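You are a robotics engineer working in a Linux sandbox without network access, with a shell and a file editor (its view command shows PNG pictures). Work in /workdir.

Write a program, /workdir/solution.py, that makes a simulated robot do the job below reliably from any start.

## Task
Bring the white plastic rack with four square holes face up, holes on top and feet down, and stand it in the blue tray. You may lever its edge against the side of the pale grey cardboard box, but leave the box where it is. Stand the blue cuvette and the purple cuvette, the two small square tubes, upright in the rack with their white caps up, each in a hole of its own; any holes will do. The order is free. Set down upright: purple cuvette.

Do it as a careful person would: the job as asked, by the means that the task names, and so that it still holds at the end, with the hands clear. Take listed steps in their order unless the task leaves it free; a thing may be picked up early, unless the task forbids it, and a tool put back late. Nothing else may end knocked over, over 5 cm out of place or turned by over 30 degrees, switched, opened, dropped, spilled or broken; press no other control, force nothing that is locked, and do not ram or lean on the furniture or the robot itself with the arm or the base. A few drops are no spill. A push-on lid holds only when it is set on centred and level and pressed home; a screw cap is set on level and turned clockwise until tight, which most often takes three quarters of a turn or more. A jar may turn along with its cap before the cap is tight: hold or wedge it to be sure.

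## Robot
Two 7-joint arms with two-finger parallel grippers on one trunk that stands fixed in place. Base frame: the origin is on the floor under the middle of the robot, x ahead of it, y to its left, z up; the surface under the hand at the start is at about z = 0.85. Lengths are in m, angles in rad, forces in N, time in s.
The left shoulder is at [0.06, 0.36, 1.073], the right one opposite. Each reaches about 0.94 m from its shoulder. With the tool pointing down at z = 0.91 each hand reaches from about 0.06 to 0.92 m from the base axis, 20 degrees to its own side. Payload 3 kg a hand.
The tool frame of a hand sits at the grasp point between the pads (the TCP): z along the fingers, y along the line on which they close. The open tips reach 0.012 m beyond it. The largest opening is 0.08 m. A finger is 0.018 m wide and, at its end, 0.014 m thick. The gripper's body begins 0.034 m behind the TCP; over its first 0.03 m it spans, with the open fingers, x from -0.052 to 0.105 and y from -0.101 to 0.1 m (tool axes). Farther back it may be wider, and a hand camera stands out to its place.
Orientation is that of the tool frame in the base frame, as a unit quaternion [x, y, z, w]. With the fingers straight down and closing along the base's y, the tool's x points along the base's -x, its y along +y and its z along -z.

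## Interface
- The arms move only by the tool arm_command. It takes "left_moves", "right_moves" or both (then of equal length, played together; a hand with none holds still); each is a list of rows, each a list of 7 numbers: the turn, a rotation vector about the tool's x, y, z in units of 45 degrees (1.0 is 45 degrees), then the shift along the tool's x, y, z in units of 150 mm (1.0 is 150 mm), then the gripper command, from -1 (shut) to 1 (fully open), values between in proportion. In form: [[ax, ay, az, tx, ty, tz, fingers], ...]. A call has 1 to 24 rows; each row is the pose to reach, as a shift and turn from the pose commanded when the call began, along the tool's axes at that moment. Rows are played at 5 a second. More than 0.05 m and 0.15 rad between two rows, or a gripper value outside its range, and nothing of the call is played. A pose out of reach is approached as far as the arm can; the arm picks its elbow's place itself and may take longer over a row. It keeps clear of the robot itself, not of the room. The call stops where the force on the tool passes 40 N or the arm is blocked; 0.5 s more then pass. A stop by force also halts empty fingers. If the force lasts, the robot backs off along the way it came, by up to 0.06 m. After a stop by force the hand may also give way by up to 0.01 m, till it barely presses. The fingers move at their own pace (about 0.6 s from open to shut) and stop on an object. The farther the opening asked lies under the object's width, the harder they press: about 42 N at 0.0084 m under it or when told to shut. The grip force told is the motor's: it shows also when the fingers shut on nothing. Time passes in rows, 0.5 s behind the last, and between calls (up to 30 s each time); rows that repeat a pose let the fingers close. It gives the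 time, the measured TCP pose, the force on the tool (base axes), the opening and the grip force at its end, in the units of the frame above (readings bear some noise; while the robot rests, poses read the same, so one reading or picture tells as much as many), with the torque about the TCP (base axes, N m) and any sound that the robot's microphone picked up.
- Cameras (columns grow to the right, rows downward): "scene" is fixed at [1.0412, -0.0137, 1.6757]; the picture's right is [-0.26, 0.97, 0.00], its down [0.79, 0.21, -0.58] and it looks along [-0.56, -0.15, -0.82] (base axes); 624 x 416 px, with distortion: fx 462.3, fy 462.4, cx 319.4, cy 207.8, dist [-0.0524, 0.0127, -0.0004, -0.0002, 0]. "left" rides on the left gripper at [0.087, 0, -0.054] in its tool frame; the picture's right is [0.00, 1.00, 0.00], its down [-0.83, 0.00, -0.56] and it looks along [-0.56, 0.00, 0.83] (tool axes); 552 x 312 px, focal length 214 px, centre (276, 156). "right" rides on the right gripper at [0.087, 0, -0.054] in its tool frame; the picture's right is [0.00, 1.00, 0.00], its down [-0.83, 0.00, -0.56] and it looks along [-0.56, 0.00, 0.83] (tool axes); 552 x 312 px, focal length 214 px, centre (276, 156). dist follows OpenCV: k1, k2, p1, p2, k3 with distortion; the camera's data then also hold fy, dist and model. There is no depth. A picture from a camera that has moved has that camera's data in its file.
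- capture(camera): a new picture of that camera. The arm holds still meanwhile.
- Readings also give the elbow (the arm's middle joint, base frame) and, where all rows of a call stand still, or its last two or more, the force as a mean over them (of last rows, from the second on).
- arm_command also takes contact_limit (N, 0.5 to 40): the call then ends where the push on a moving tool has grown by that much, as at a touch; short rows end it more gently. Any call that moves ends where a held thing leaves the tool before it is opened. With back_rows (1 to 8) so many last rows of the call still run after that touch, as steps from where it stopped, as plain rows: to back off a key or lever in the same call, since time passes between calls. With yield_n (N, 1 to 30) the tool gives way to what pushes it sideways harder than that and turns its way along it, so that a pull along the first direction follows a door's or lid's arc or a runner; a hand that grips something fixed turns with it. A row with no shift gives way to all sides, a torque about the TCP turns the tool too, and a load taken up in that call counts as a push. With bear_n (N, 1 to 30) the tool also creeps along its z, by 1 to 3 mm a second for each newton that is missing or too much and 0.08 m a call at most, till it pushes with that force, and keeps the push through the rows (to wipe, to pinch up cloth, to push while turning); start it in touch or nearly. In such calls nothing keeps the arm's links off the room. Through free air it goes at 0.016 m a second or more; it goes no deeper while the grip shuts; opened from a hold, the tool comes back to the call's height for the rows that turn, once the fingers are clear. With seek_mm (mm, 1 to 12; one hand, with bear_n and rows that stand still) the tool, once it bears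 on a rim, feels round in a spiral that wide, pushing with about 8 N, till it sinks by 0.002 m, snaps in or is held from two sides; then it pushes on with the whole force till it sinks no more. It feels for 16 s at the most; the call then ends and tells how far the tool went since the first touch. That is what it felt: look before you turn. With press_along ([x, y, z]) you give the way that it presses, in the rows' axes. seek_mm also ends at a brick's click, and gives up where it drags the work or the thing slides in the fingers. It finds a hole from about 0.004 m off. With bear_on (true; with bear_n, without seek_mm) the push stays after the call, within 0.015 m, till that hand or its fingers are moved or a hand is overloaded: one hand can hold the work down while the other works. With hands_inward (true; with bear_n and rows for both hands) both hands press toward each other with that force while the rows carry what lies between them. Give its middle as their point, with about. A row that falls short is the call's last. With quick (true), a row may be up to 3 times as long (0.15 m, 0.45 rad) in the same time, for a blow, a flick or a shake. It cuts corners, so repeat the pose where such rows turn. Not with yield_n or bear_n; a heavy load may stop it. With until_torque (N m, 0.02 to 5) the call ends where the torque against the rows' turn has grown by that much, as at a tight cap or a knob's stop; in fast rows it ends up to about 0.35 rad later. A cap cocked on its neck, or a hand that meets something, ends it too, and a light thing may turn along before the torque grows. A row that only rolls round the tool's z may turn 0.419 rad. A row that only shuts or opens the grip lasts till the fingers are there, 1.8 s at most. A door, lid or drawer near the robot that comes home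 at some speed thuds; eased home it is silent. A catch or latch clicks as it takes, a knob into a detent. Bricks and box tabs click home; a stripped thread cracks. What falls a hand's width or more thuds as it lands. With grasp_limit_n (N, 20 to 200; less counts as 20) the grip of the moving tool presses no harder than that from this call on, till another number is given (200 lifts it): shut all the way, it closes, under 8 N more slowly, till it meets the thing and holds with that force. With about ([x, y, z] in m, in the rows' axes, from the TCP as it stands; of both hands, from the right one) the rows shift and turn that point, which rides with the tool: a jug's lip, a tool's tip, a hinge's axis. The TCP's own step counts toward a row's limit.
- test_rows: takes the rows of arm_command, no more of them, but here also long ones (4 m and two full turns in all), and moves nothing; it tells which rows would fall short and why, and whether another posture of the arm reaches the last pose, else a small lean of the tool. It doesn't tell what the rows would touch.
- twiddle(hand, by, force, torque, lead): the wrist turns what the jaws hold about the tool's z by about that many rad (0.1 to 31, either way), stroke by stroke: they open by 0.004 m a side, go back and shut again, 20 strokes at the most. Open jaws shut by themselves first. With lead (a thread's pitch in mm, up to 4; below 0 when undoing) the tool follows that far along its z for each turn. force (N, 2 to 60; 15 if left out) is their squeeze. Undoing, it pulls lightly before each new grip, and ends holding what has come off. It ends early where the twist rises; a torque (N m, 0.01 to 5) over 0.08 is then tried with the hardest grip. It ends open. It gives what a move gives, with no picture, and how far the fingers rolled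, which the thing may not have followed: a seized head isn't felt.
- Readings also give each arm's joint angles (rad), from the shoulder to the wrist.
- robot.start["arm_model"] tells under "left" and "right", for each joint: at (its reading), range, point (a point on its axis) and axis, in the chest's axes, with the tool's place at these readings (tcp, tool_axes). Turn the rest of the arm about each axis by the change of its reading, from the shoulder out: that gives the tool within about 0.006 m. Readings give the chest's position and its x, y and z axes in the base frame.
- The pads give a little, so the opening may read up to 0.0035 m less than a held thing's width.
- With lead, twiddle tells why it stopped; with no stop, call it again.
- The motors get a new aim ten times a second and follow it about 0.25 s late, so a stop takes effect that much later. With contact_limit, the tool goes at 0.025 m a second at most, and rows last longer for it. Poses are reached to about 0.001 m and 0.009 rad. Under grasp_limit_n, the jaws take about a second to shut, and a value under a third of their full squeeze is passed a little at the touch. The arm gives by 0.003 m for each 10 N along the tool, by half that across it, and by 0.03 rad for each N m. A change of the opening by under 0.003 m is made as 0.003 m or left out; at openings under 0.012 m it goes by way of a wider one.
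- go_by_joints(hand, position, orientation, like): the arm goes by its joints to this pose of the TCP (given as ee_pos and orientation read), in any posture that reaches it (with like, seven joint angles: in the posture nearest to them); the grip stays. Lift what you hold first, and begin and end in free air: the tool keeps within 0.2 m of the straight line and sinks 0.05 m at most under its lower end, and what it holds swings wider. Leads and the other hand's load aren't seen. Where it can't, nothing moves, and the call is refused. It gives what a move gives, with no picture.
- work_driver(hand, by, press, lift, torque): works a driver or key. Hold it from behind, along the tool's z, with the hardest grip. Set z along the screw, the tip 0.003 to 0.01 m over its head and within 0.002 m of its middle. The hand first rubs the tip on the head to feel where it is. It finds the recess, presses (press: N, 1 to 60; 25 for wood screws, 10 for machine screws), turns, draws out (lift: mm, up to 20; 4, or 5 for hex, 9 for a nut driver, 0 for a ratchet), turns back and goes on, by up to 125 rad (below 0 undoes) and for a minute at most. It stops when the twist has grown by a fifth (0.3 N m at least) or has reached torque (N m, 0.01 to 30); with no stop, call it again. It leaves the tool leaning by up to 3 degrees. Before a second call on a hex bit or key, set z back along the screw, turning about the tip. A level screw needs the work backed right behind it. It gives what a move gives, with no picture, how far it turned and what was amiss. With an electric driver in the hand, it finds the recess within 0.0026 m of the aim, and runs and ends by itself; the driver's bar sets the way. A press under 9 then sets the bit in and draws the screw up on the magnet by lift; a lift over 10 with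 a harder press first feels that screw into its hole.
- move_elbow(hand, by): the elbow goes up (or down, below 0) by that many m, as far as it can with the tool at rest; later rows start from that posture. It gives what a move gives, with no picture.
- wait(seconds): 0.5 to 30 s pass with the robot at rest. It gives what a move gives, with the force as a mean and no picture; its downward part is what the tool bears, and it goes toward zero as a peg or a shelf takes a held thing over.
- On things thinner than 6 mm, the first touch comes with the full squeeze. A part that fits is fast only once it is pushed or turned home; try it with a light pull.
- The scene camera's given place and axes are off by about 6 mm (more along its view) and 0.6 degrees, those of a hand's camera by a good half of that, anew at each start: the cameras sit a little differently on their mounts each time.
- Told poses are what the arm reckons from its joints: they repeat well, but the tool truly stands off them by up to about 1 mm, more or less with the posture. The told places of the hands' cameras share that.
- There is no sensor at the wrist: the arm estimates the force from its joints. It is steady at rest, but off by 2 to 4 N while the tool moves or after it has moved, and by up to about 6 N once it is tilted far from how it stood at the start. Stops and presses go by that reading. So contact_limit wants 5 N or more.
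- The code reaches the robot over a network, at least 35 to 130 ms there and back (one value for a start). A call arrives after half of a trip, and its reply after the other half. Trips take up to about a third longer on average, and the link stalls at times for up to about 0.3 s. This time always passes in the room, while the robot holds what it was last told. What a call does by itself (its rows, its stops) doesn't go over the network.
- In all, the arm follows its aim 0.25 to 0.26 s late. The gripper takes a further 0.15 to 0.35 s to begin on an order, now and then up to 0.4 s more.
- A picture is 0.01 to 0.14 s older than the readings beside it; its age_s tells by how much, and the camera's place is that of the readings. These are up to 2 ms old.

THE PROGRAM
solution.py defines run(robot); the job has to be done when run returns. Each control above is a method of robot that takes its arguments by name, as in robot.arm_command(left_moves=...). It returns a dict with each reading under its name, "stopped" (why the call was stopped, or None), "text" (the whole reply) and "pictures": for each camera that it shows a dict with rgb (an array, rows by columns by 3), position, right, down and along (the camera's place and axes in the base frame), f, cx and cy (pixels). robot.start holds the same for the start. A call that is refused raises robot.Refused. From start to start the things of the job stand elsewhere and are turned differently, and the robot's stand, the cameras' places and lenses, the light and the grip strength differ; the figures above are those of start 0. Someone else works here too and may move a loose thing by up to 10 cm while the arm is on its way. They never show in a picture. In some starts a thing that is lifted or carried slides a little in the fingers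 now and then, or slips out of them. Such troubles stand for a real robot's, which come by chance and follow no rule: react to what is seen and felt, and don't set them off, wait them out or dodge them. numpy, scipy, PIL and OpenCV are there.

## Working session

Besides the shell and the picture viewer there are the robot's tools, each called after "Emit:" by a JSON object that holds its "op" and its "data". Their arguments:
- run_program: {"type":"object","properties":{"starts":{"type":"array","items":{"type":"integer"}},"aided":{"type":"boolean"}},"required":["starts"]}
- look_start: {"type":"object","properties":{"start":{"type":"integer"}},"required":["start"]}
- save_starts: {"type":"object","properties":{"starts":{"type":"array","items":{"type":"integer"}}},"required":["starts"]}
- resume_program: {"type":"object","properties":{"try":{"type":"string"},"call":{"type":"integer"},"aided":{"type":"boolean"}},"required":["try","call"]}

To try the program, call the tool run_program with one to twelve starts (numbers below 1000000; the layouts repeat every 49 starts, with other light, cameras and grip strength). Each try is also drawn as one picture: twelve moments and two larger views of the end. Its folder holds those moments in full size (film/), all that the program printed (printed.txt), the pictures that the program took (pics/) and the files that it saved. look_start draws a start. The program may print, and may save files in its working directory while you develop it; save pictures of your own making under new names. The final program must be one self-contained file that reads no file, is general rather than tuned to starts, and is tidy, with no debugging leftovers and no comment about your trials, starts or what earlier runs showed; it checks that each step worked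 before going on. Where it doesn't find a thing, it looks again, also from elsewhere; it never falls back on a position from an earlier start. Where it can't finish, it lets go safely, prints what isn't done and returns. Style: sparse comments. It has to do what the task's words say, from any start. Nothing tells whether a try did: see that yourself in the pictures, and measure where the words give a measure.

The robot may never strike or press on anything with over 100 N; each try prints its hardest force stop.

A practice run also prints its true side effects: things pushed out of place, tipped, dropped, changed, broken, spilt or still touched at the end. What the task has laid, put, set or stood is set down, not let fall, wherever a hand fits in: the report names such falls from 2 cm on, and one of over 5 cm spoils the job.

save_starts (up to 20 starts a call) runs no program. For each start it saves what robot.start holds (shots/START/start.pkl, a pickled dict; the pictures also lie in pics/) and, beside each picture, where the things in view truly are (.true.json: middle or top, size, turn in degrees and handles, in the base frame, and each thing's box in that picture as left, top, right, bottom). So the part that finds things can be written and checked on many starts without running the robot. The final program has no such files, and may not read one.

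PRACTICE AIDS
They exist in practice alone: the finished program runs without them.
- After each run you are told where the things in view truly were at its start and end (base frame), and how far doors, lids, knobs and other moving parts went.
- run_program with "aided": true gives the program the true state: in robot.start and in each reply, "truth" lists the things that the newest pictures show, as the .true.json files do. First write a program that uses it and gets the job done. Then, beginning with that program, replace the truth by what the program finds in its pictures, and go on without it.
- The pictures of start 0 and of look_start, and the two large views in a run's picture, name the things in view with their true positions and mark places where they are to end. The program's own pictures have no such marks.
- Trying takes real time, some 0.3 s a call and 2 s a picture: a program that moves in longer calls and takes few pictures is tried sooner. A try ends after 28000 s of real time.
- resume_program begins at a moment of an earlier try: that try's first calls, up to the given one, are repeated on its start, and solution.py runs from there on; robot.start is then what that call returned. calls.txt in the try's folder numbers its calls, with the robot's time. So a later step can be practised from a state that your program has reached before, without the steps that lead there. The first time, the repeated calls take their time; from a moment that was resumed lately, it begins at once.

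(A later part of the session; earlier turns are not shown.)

View /tmp/a.png

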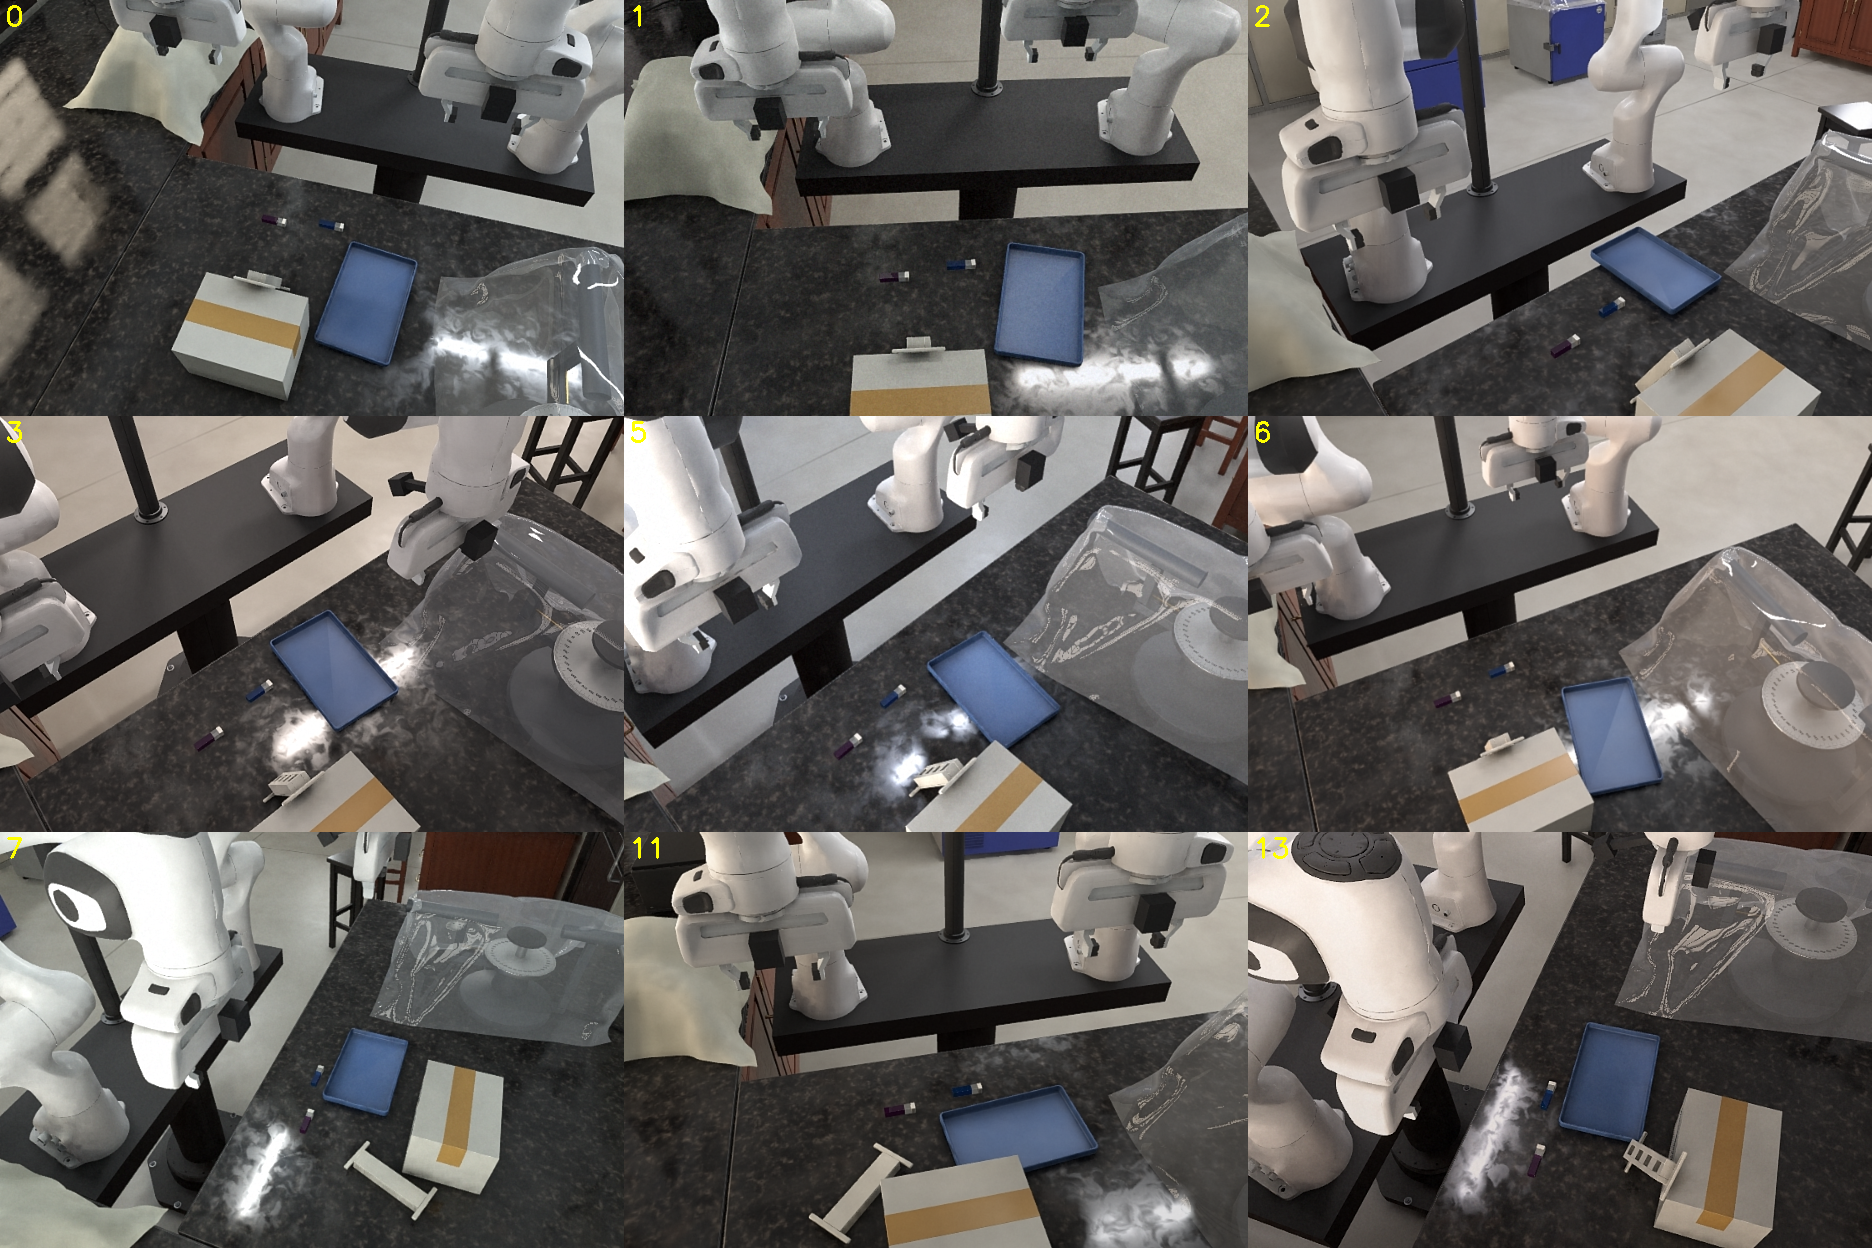

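View /tmp/b.png

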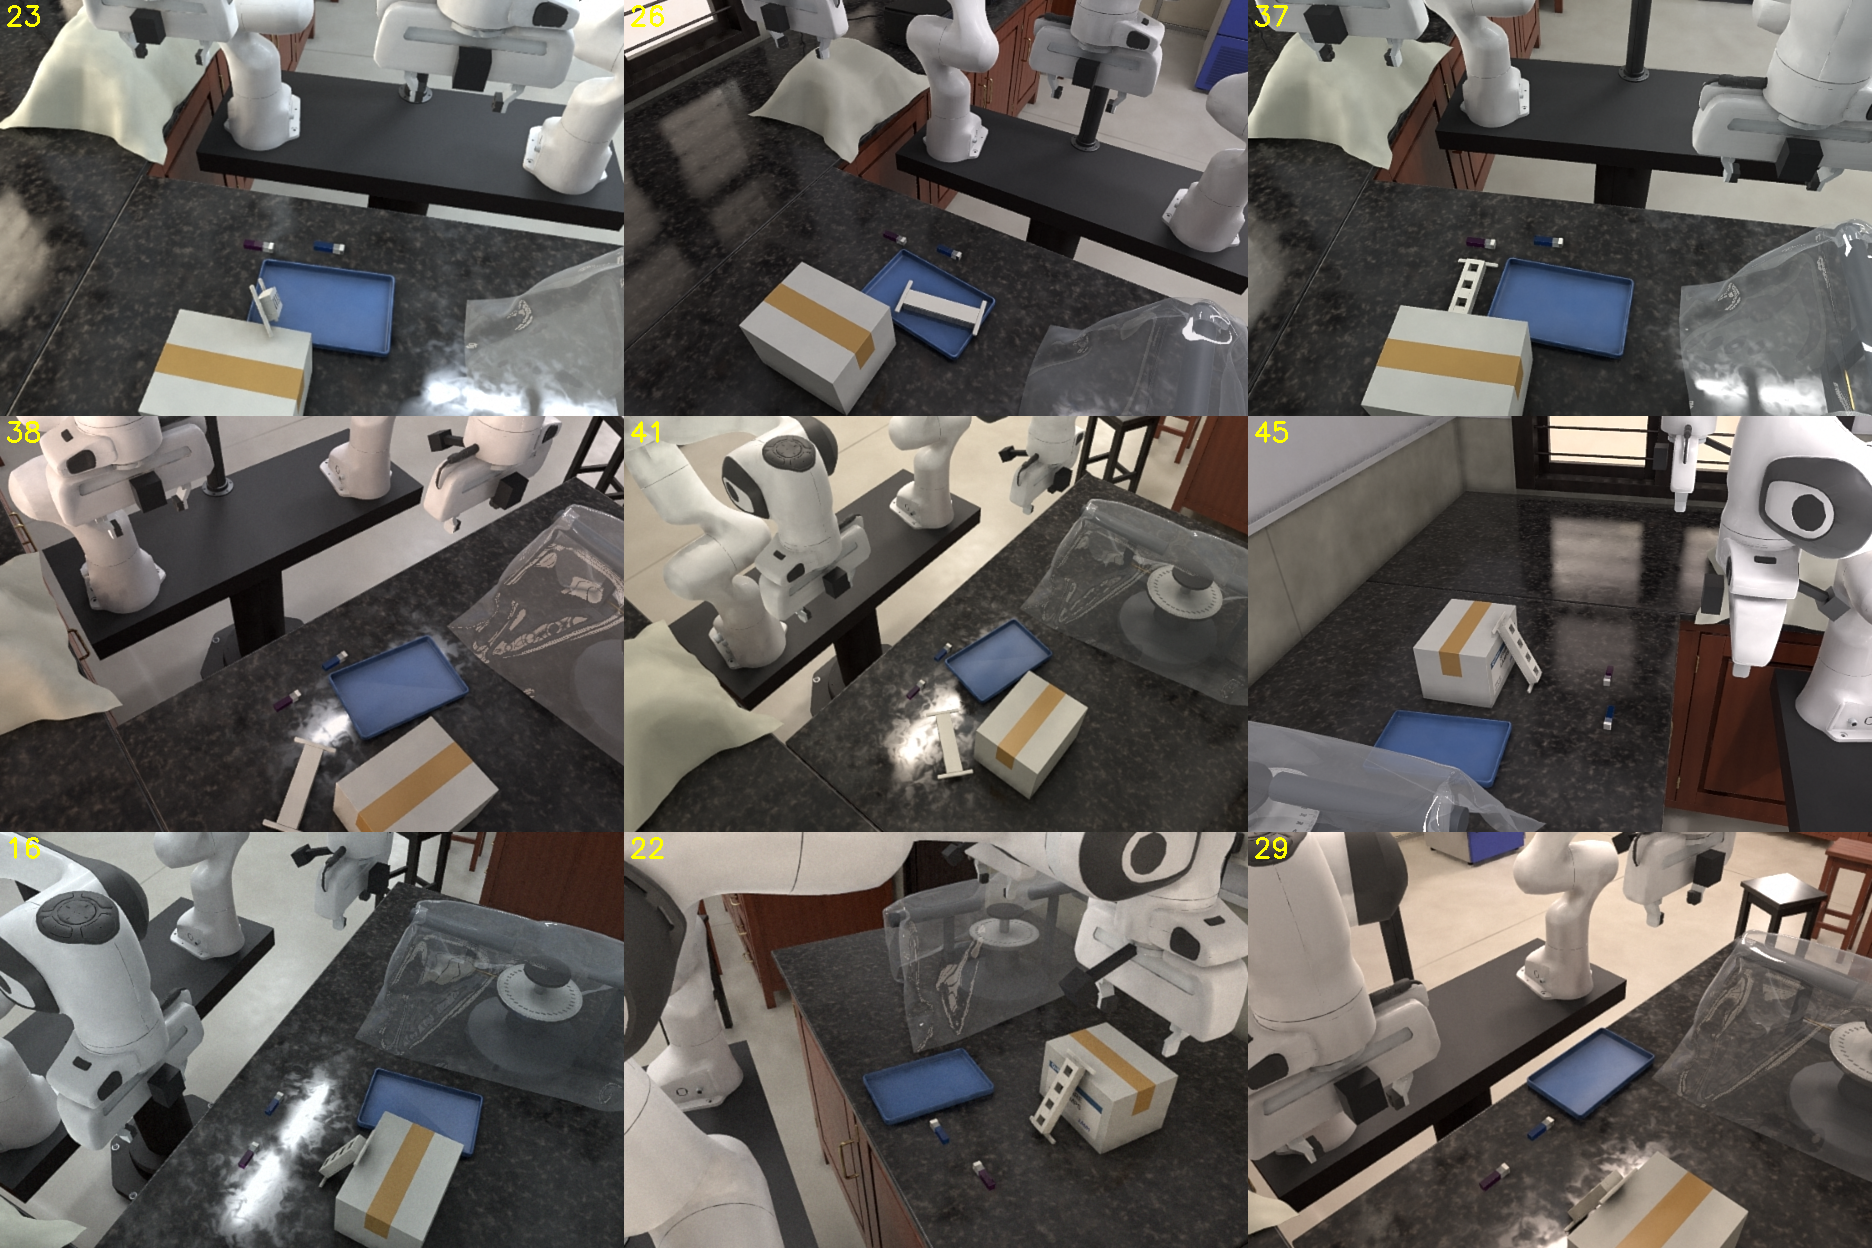

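View /tmp/c.png

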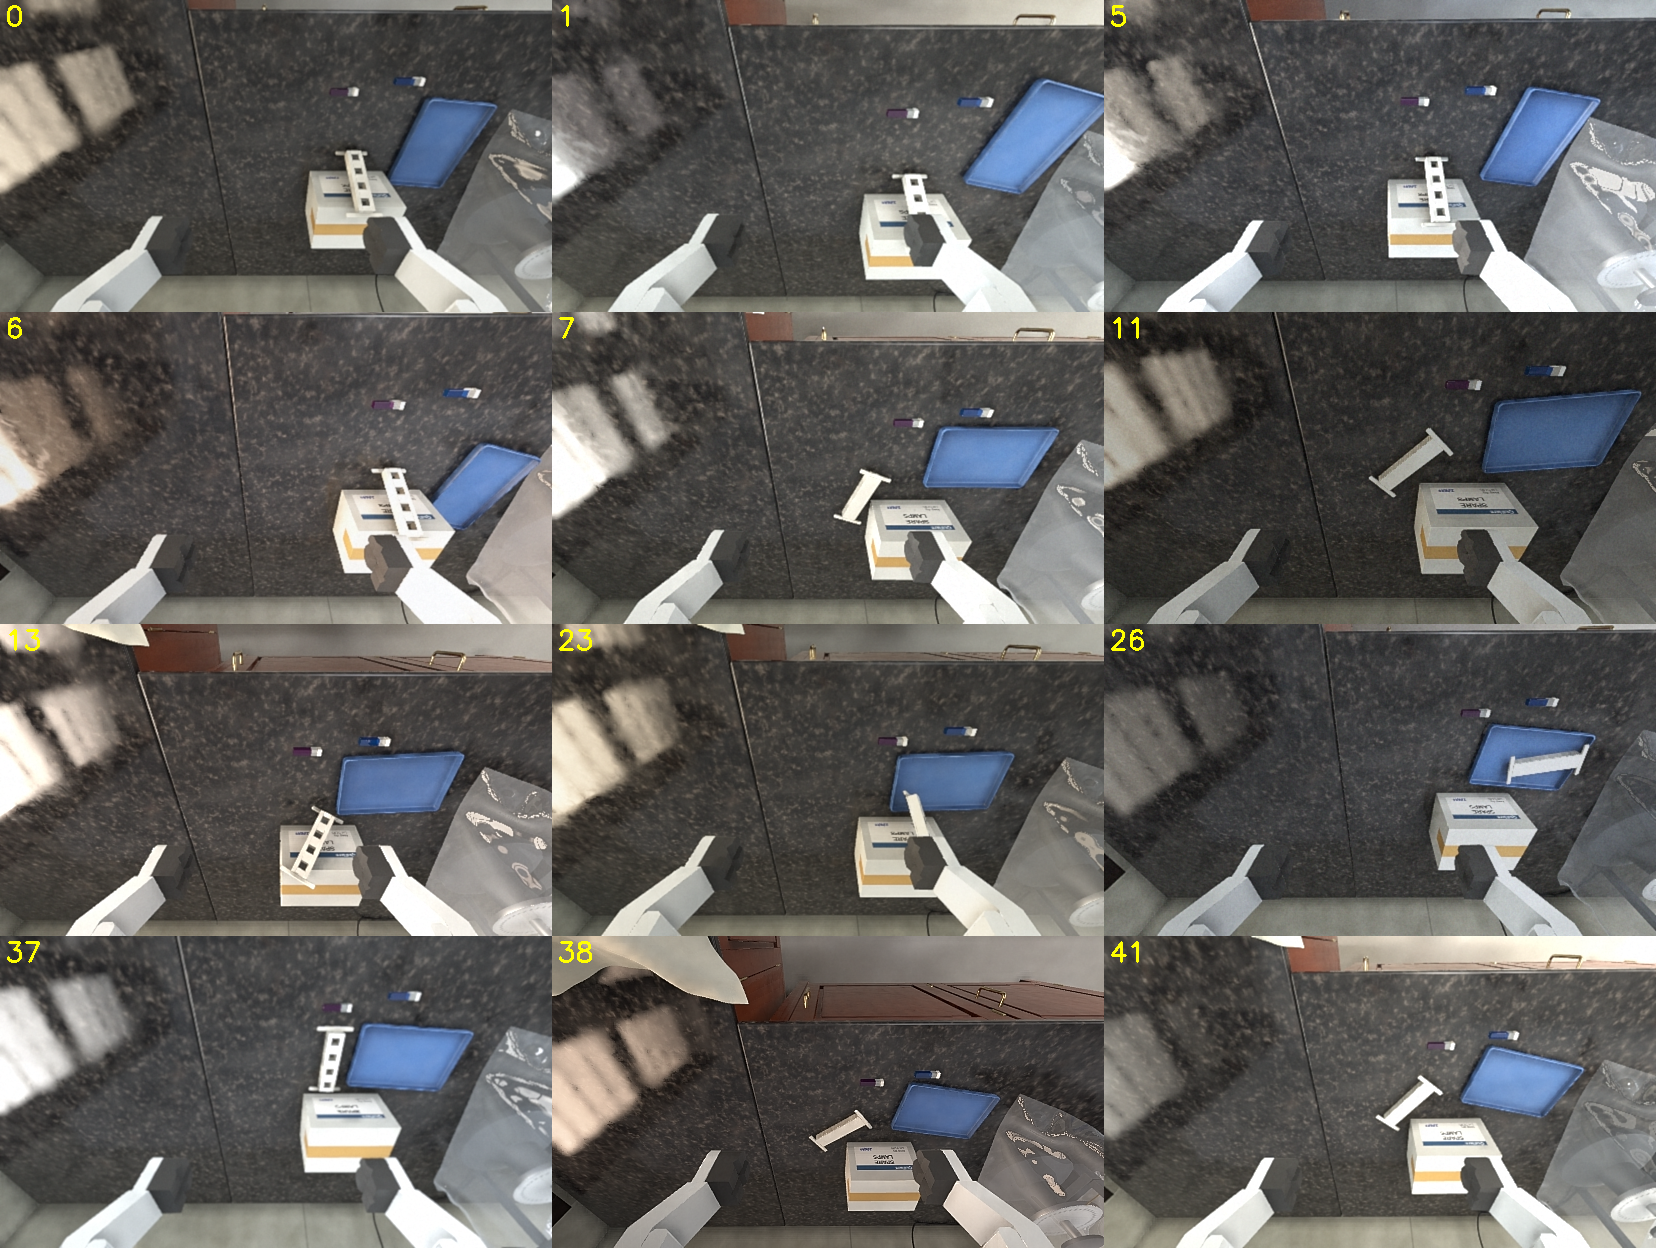

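```bash
cd /workdir; cat > solution.py <<'E'
import numpy as np, pickle
from scipy.spatial.transform import Rotation as Rot
def unit(v): v=np.array(v,float); return v/np.linalg.norm(v)
CP=np.array([0.087,0,-0.054]); CR=np.array([[0,1,0],[-0.8268,0,-0.5625],[-0.5625,0,0.8268]]).T
def run(robot):
    st={'r':robot.start}
    print(robot.start['truth'])
    def pose(h): return np.array(st['r'][h+'_ee_pos']),Rot.from_quat(st['r'][h+'_orientation']).as_matrix()
    def move(h,p,R,g=1):
        for it in range(4):
            p0,R0=pose(h)
            d=R0.T@(p-p0); w=Rot.from_matrix(R0.T@R).as_rotvec()
            n=int(max(np.linalg.norm(d)/0.04,np.linalg.norm(w)/0.13))+1
            rows=[list(w*k/n/(np.pi/4))+list(d*k/n/0.15)+[g] for k in range(1,n+1)][:24]
            st['r']=robot.arm_command(**{h+'_moves':rows})
            if n<=24: break
        print(st['r']['text']); print(list(st['r']['pictures']), np.round(pose(h)[0]-p,4))
    def look(h,target,az,el,dist):
        a=-np.array([np.cos(el)*np.cos(az),np.cos(el)*np.sin(az),np.sin(el)])
        right=np.array([np.sin(az),-np.cos(az),0])
        down=np.cross(a,right)
        C=np.array([right,down,a]).T
        R=C@CR.T
        move(h,target-a*dist-R@CP,R)
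        r=robot.capture(camera=h); out.append(r); print(r['truth'])
    out=[]
    T={t['name']:t for t in robot.start['truth']}
    c=np.array(T['cuvette rack']['centre'])
    for az,el,d in [(180,60,.2),(180,75,.16),(150,55,.18),(210,55,.18),(250,50,.17),(120,50,.2),(180,40,.2)]:
        look('right',c,np.radians(az),np.radians(el),d)
    c=np.array(T['purple cuvette']['centre'])
    move('right',c+[0,0,.15],Rot.from_quat([0,1,0,0]).as_matrix())
    for az,el,d in [(180,60,.13),(240,55,.13),(130,55,.13)]:
        look('right',c,np.radians(az),np.radians(el),d)
    pickle.dump(out,open('out.pkl','wb'))
E
```

```text
(no output)
```

Emit:
{"op": "run_program", "data": {"starts": [37], "aided": true}}

```text
start 37: the program ran to its end; ended at 24 s after 21 calls; force stops 0; side effects: none; picture: runs/004_start37/film.png
truly, at the start (base frame, m): cuvette rack middle [0.694, -0.241, 0.86], turned 179.0 degrees; coupon tray top [0.687, -0.081, 0.854], turned 86.0 degrees; blue cuvette middle [0.56, -0.124, 0.856], turned -180.0 degrees; purple cuvette middle [0.58, -0.244, 0.856], turned -180.0 degrees; prism spectrometer telescope middle [0.781, 0.29, 1.041], turned to 0.0 degrees (shut 0.0, open 70.0); spectrometer cover middle [0.905, 0.297, 0.997], its own corners [[1.104, 0.551, 0.906], [0.716, 0.385, 0.854], [0.617, 0.115, 0.85], [1.2, 0.215, 0.85]], 42% lying open; blue specimen tray middle [0.687, -0.081, 0.858], turned 86.0 degrees; prism spectrometer middle [1.018, 0.305, 0.99], turned -180.0 degrees
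truly, at the end (base frame, m): cuvette rack middle [0.694, -0.241, 0.86], turned 179.0 degrees; coupon tray top [0.687, -0.081, 0.854], turned 86.0 degrees; blue cuvette middle [0.56, -0.124, 0.856], turned -180.0 degrees; purple cuvette middle [0.58, -0.244, 0.856], turned -180.0 degrees; blue specimen tray middle [0.687, -0.081, 0.858], turned 86.0 degrees; prism spectrometer telescope middle [0.781, 0.29, 1.041], turned to 0.0 degrees (shut 0.0, open 70.0); box of spare lamps middle [0.854, -0.2, 0.91], turned -89.0 degrees; spectrometer cover middle [0.905, 0.297, 0.997], its own corners [[1.104, 0.551, 0.906], [0.716, 0.385, 0.854], [0.617, 0.115, 0.85], [1.2, 0.215, 0.85]], 42% lying open; prism spectrometer middle [1.018, 0.305, 0.99], turned -180.0 degrees
truly, parts that move: prism spectrometer telescope turns from 0 (shut) to 70 (open) degrees: 0 at the start, 0 to 0 on the way, 0 at the end
, 0.85], [1.2, 0.215, 0.85]], 'lies_open': 0.42}, {'name': 'prism spectrometer', 'centre': [1.018, 0.305, 0.99], 'size': [0.395, 0.27, 0.28], 'yaw': -180.0, 'tilt': 0, 'foot_top_z': [0.85, 1.13]}]
t: 24.3
left_ee_pos: [0.6658, 0.165, 1.1719]
left_orientation: [0.0, 1.0, 0.0, 0.0]
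left_ft_force: [1.5, -2.0, 0.7]
left_ft_torque: [0.14, 0.41, -0.01]
left_width: 0.0799
left_finger_force: 0.1
left_joint angles: [0.243, 0.243, 0.079, 1.491, -0.019, 1.408, 0.323]
left_elbow: [0.2101, 0.316, 1.36]
right_ee_pos: [0.5884, -0.254, 0.9098]
right_orientation: [0.426, 0.905, -0.004, 0.009]
right_ft_force: [1.1, 0.8, 0.8]
right_ft_torque: [-0.11, 0.35, 0.16]
right_width: 0.0799
right_finger_force: 0.0
right_joint angles: [0.274, 0.206, -0.072, 2.265, -0.002, 0.66, 1.084]
right_elbow: [0.2011, -0.3269, 1.3652]
right joints allow a turn about the tool's z of: [1.047, -4.887]
chest position: [-0.0002, -0.0, 1.0731]
chest axes: [[1.0, 0.0, 0.0], [0.0, 1.0, 0.0], [0.0, 0.0, 1.0]]
[] [-0.0001  0.0001  0.0001]
[{'name': 'cuvette rack', 'centre': [0.694, -0.241, 0.86], 'size': [0.152, 0.072, 0.02], 'yaw': 179.0, 'tilt': 0, 'foot_top_z': [0.85, 0.87]}, {'name': 'coupon tray', 'top': [0.687, -0.081, 0.854], 'size': [0.214, 0.134], 'yaw': 86.0}, {'name': 'blue cuvette', 'centre': [0.56, -0.124, 0.856], 'size': [0.013, 0.013, 0.052], 'yaw': -180.0, 'tilt': 89, 'foot_top_z': [0.849, 0.863]}, {'name': 'purple cuvette', 'centre': [0.58, -0.244, 0.856], 'size': [0.013, 0.013, 0.052], 'yaw': -180.0, 'tilt': 89, 'foot_top_z': [0.849, 0.863]}, {'name': 'blue specimen tray', 'centre': [0.687, -0.081, 0.858], 'size': [0.22, 0.14, 0.016], 'yaw': 86.0, 'tilt': 0, 'foot_top_z': [0.85, 0.866]}, {'name': 'prism spectrometer telescope', 'centre': [0.781, 0.29, 1.041], 'handles': [[0.71, 0.29, 1.075]], 'moves': 'turns', 'axis': [0.0, 0.0, -1.0], 'pivot': [0.94, 0.29, 0.95], 'now': 0.0, 'shut_open': [0.0, 70.0]}, {'name': 'box of spare lamps', 'centre': [0.854, -0.2, 0.91], 'size': [0.18, 0.14, 0.12], 'yaw': -89.0, 'tilt': 0, 'foot_top_z': [0.85, 0.97]}, {'name': 'spectrometer cover', 'centre':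 [0.905, 0.297, 0.997], 'corners': [[0.617, 0.115, 0.85], [1.2, 0.215, 0.85], [1.104, 0.551, 0.906], [0.707, 0.438, 0.878]], 'top_z': 1.122, 'own_corners': [[1.104, 0.551, 0.906], [0.716, 0.385, 0.854], [0.617, 0.115, 0.85], [1.2, 0.215, 0.85]], 'lies_open': 0.42}, {'name': 'prism spectrometer', 'centre': [1.018, 0.305, 0.99], 'size': [0.395, 0.27, 0.28], 'yaw': -180.0, 'tilt': 0, 'foot_top_z': [0.85, 1.13]}]
```

```bash
cd /workdir; ls runs/004_start37 runs/004_start37/pics runs/004_start37/film; cat runs/004_start37/calls.txt | cut -c1-200; grep -n "^\[\] \|stopp" runs/004_start37/printed.txt; head -c 1500 runs/004_start37/printed.txt
```

```text
runs/004_start37:
calls.txt
film
film.png
out.pkl
pics
printed.txt
solution.py

runs/004_start37/film:
00_0s.png
01_0s.png
02_5s.png
03_5s.png
04_5s.png
05_14s.png
06_14s.png
07_21s.png
08_21s.png
09_21s.png
10_24s.png
11_24s.png

runs/004_start37/pics:
000_left.json
000_left.png
000_right.json
000_right.png
000_scene.json
000_scene.png
002_right.json
002_right.png
004_right.json
004_right.png
007_right.json
007_right.png
009_right.json
009_right.png
011_right.json
011_right.png
014_right.json
014_right.png
016_right.json
016_right.png
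019_right.json
019_right.png
022_right.json
022_right.png
024_right.json
024_right.png
1 2.1 s arm_command
2 2.2 s capture
3 3.3 s arm_command
4 3.4 s capture
5 5.1 s arm_command
6 5.2 s capture
7 7.6 s arm_command
8 7.6 s capture
9 9.4 s arm_command
10 9.4 s capture
11 13.6 s arm_command
12 13.6 s capture
13 16.0 s arm_command
14 16.0 s capture
15 17.1 s arm_command
16 18.3 s arm_command
17 18.3 s capture
18 20.7 s arm_command
19 20.8 s capture
20 24.3 s arm_command
21 24.3 s capture
22:[] [ 0.0004  0.0004 -0.0006]
44:[] [-0.0011 -0.0002  0.0005]
66:[] [-0.0002 -0.0005  0.0001]
88:[] [ 0.0007  0.0004 -0.0001]
110:[] [-0.0005 -0.0005 -0.0003]
132:[] [0.001  0.     0.0007]
154:[] [ 0.0001  0.0002 -0.0001]
176:[] [-0.0012  0.0003 -0.0001]
197:[] [0.0007 0.0001 0.0009]
219:[] [ 0.0001 -0.0002 -0.0012]
241:[] [-0.0001  0.0001  0.0001]
[{'name': 'cuvette rack', 'centre': [0.694, -0.241, 0.86], 'size': [0.152, 0.072, 0.02], 'yaw': 179.0, 'tilt': 0, 'foot_top_z': [0.85, 0.87]}, {'name': 'coupon tray', 'top': [0.687, -0.081, 0.854], 'size': [0.214, 0.134], 'yaw': 86.0}, {'name': 'blue cuvette', 'centre': [0.56, -0.124, 0.856], 'size': [0.013, 0.013, 0.052], 'yaw': -180.0, 'tilt': 89, 'foot_top_z': [0.849, 0.863]}, {'name': 'purple cuvette', 'centre': [0.58, -0.244, 0.856], 'size': [0.013, 0.013, 0.052], 'yaw': -180.0, 'tilt': 89, 'foot_top_z': [0.849, 0.863]}, {'name': 'prism spectrometer telescope', 'centre': [0.781, 0.29, 1.041], 'handles': [[0.71, 0.29, 1.075]], 'moves': 'turns', 'axis': [0.0, 0.0, -1.0], 'pivot': [0.94, 0.29, 0.95], 'now': 0.0, 'shut_open': [0.0, 70.0]}, {'name': 'spectrometer cover', 'centre': [0.905, 0.297, 0.997], 'corners': [[0.617, 0.115, 0.85], [1.2, 0.215, 0.85], [1.104, 0.551, 0.906], [0.707, 0.438, 0.878]], 'top_z': 1.122, 'own_corners': [[1.104, 0.551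, 0.906], [0.716, 0.385, 0.854], [0.617, 0.115, 0.85], [1.2, 0.215, 0.85]], 'lies_open': 0.42}, {'name': 'blue specimen tray', 'centre': [0.687, -0.081, 0.858], 'size': [0.22, 0.14, 0.016], 'yaw': 86.0, 'tilt': 0, 'foot_top_z': [0.85, 0.866]}, {'name': 'prism spectrometer', 'centre': [1.018, 0.305, 0.99], 'size': [0.395, 0.27, 0.28], 'yaw': -180.0, 'tilt': 0, 'foot_top_z': [0.85, 1.13]}]
t: 2.1
left_ee_pos: [0.6655, 0.165, 1.1721]
left_orientation: [0.0, 1.0, 0.0, 0.0]
left_ft_force: [1.0, -1.1, 2.4]
left_ft_torque: [-0.04, 0.3, 0.04
```

View /workdir/runs/004_start37/film.png

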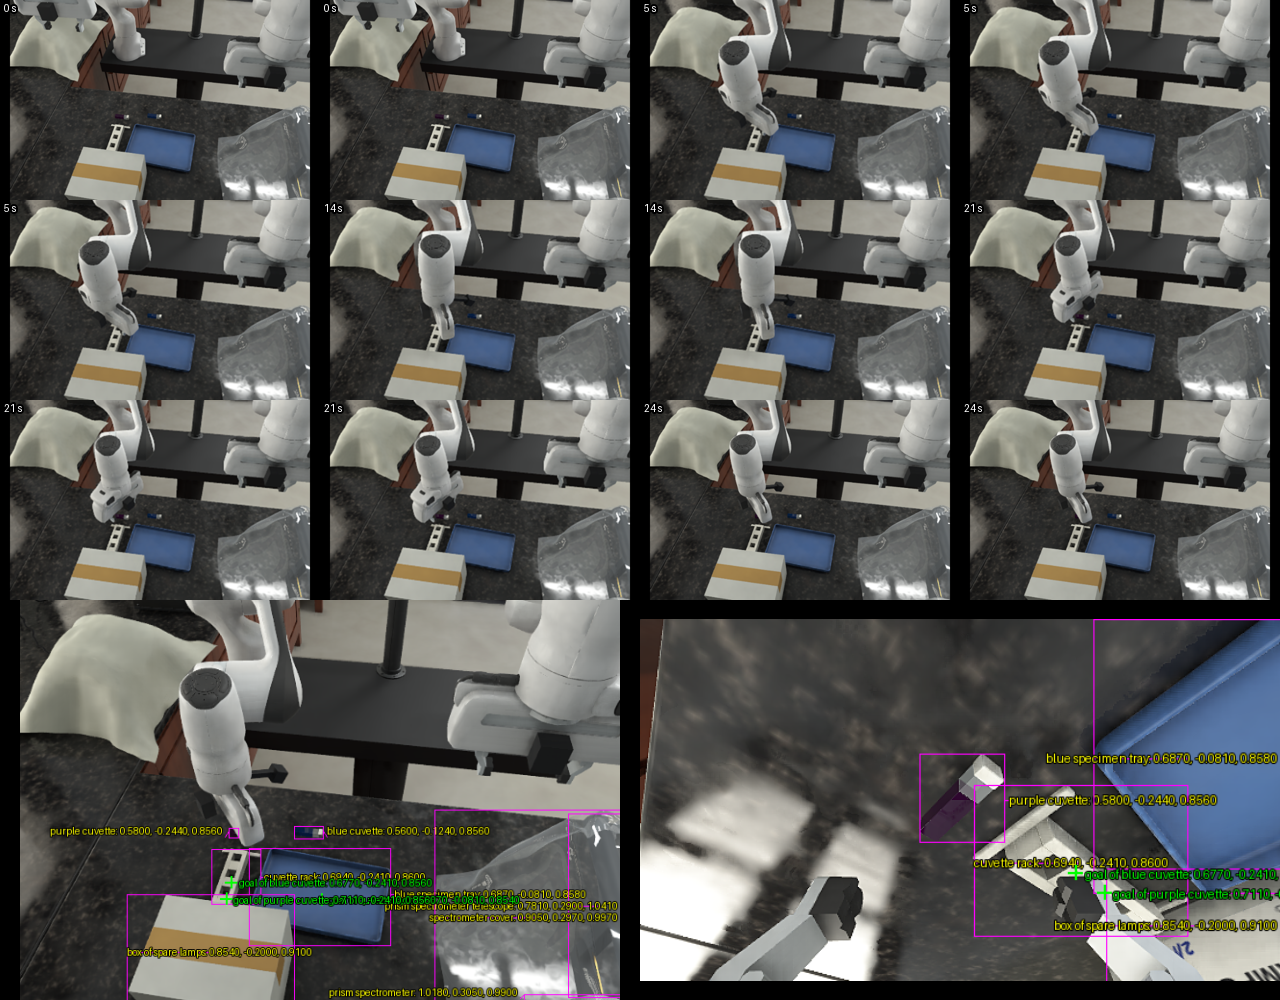

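```bash
cd /workdir; cat > dev/m2.py <<'E'
import sys,cv2,numpy as np
out=sys.argv[1]; n=int(sys.argv[2]); sc=float(sys.argv[3])
ims=[]
for f in sys.argv[4:]:
    im=cv2.imread(f); 
    if ims: im=cv2.resize(im,ims[0].shape[1::-1],interpolation=cv2.INTER_CUBIC)
    else: im=cv2.resize(im,None,fx=sc,fy=sc,interpolation=cv2.INTER_CUBIC)
    cv2.putText(im,f.split('/')[-1][:-4],(5,18),0,0.6,(0,255,255),1); ims.append(im)
while len(ims)%n: ims.append(np.zeros_like(ims[0]))
cv2.imwrite(out,np.vstack([np.hstack(ims[i:i+n]) for i in range(0,len(ims),n)]))
E
cd runs/004_start37/pics; python3 /workdir/dev/m2.py /tmp/a.png 2 1.7 002_right.png 004_right.png 007_right.png 011_right.png 014_right.png 019_right.png; cat 002_right.json
```

```text
{"position": [0.5945, -0.2401, 1.0313], "right": [0.001, 1.0, -0.0031], "down": [0.863, 0.0007, 0.5052], "along": [0.5052, -0.0031, -0.863], "f": 214.0, "cx": 276.0, "cy": 156.0, "age_s": 0.086}
```

View /tmp/a.png

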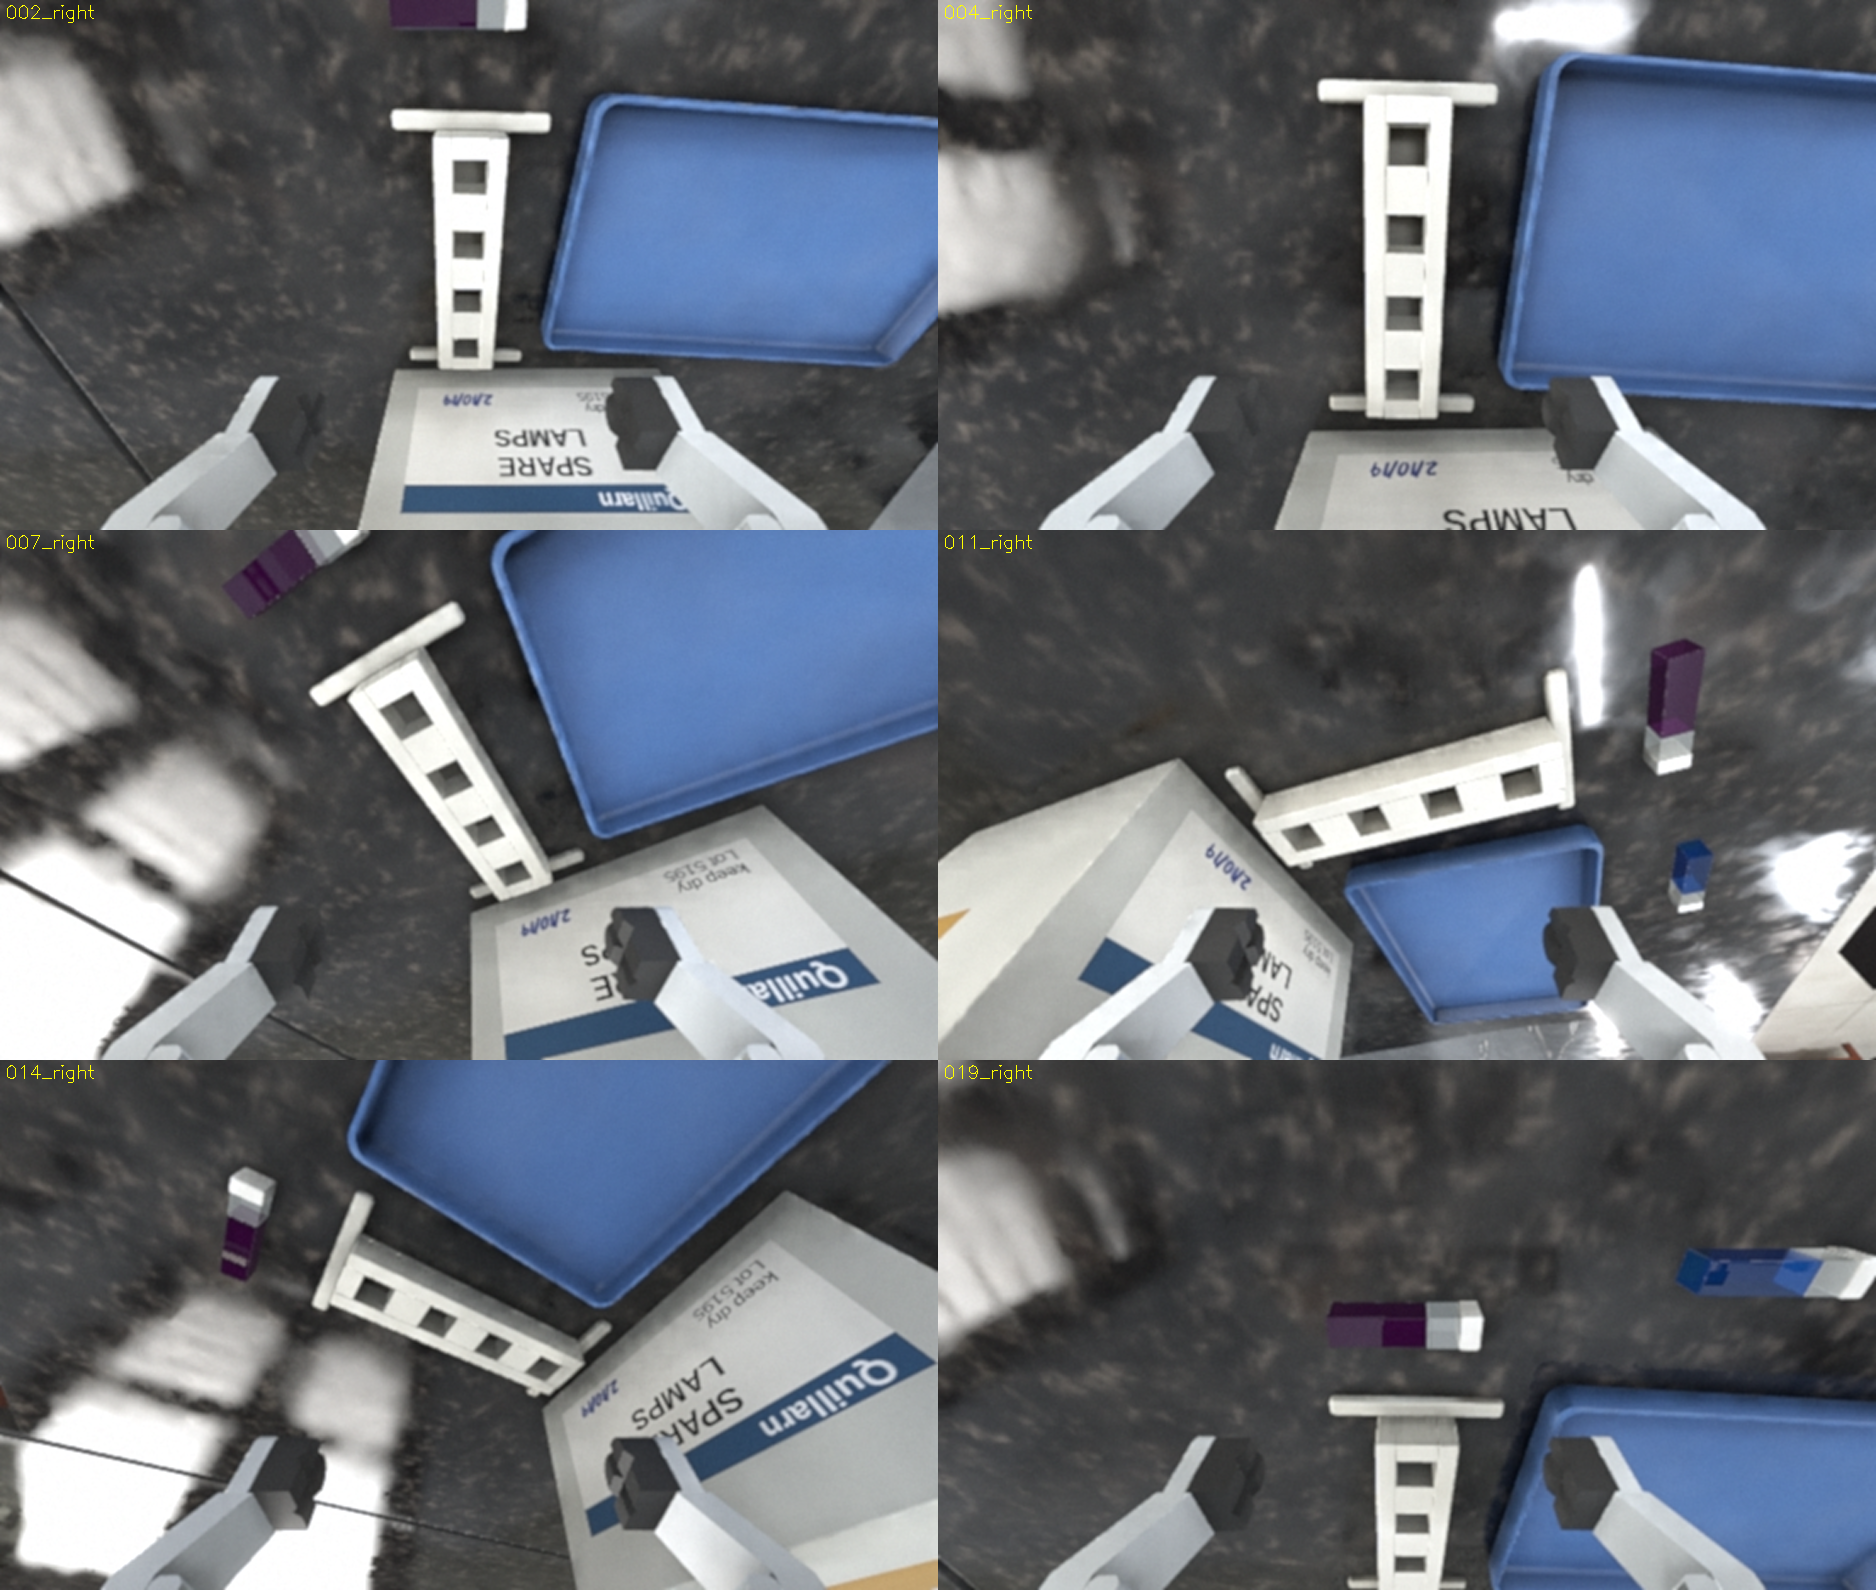

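```bash
cd /workdir; cat > dev/crop.py <<'E'
import sys,cv2,numpy as np
out=sys.argv[1]; ims=[]
for a in sys.argv[2:]:
    f,x0,y0,x1,y1,s=a.split(','); im=cv2.imread(f)[int(y0):int(y1),int(x0):int(x1)]
    ims.append(cv2.resize(im,None,fx=float(s),fy=float(s),interpolation=cv2.INTER_CUBIC))
H=max(i.shape[0] for i in ims)
cv2.imwrite(out,np.hstack([np.pad(i,((0,H-i.shape[0]),(0,4),(0,0))) for i in ims]))
E
P=runs/004_start37/pics; python3 dev/crop.py /tmp/a.png $P/004_right.png,215,35,340,150,5 $P/011_right.png,310,50,460,180,5 $P/019_right.png,220,125,340,260,5
cat > solution.py <<'E'
import numpy as np, pickle
from scipy.spatial.transform import Rotation as Rot
def unit(v): v=np.array(v,float); return v/np.linalg.norm(v)
CP=np.array([0.087,0,-0.054]); CR=np.array([[0,1,0],[-0.8268,0,-0.5625],[-0.5625,0,0.8268]]).T
def run(robot):
    st={'r':robot.start}
    def pose(h): return np.array(st['r'][h+'_ee_pos']),Rot.from_quat(st['r'][h+'_orientation']).as_matrix()
    def rows_to(h,p,R,g,n=None):
        p0,R0=pose(h)
        d=R0.T@(p-p0); w=Rot.from_matrix(R0.T@R).as_rotvec()
        n=n or int(max(np.linalg.norm(d)/0.04,np.linalg.norm(w)/0.13))+1
        return [list(w*k/n/(np.pi/4))+list(d*k/n/0.15)+[g] for k in range(1,n+1)]
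    def move(h,p,R,g=1):
        for it in range(4):
            rows=rows_to(h,p,R,g)
            st['r']=robot.arm_command(**{h+'_moves':rows[:24]})
            if len(rows)<=24: break
        print(st['r']['stopped'],np.round(pose(h)[0]-p,4),st['r'][h+'_joint angles'])
    def frame(z,x):
        z=unit(z); x=unit(np.array(x)-z*(z@np.array(x))); return np.array([x,np.cross(z,x),z]).T
    out=[]
    D=frame([0,0,-1],[-1,0,0])
    r=robot.test_rows(right_moves=rows_to('right',np.array([0.5,-0.2,1.1]),D,1,1)); print(r)
    r=robot.test_rows(right_moves=rows_to('right',np.array([1.1,-0.2,1.0]),D,1,3)); print(r)
    r=robot.test_rows(right_moves=rows_to('right',np.array([0.5,-0.2,1.1]),frame([0,0,-1],[1,0.1,0]),1,3)); print(r)
    r=robot.test_rows(right_moves=rows_to('right',np.array([0.5,-0.2,1.1]),frame([0,0,-1],[1,-0.1,0]),1,3)); print(r)
    c=np.array([0.5,-0.2,1.1])
    move('right',c,D)
    C=np.array([[1,0,0],[0,0,1],[0,-1,0]]).T.astype(float)
    R=C@CR.T
    move('left',c+[0,0.3,0.04]-R@CP,R)
    for yaw,g in [(0,1),(0,-.5),(45,1),(90,1),(90,-.5),(-90,1),(-45,0)]:
        move('right',c,Rot.from_euler('z',yaw,degrees=True).as_matrix()@D,g)
        robot.wait(seconds=1)
        r=robot.capture(camera='left'); out.append(r)
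        r=robot.capture(camera='right'); out.append(r)
    print({k:v for k,v in r.items() if k!='pictures'})
    pickle.dump(out,open('out.pkl','wb'))
E
```

```text
(no output)
```

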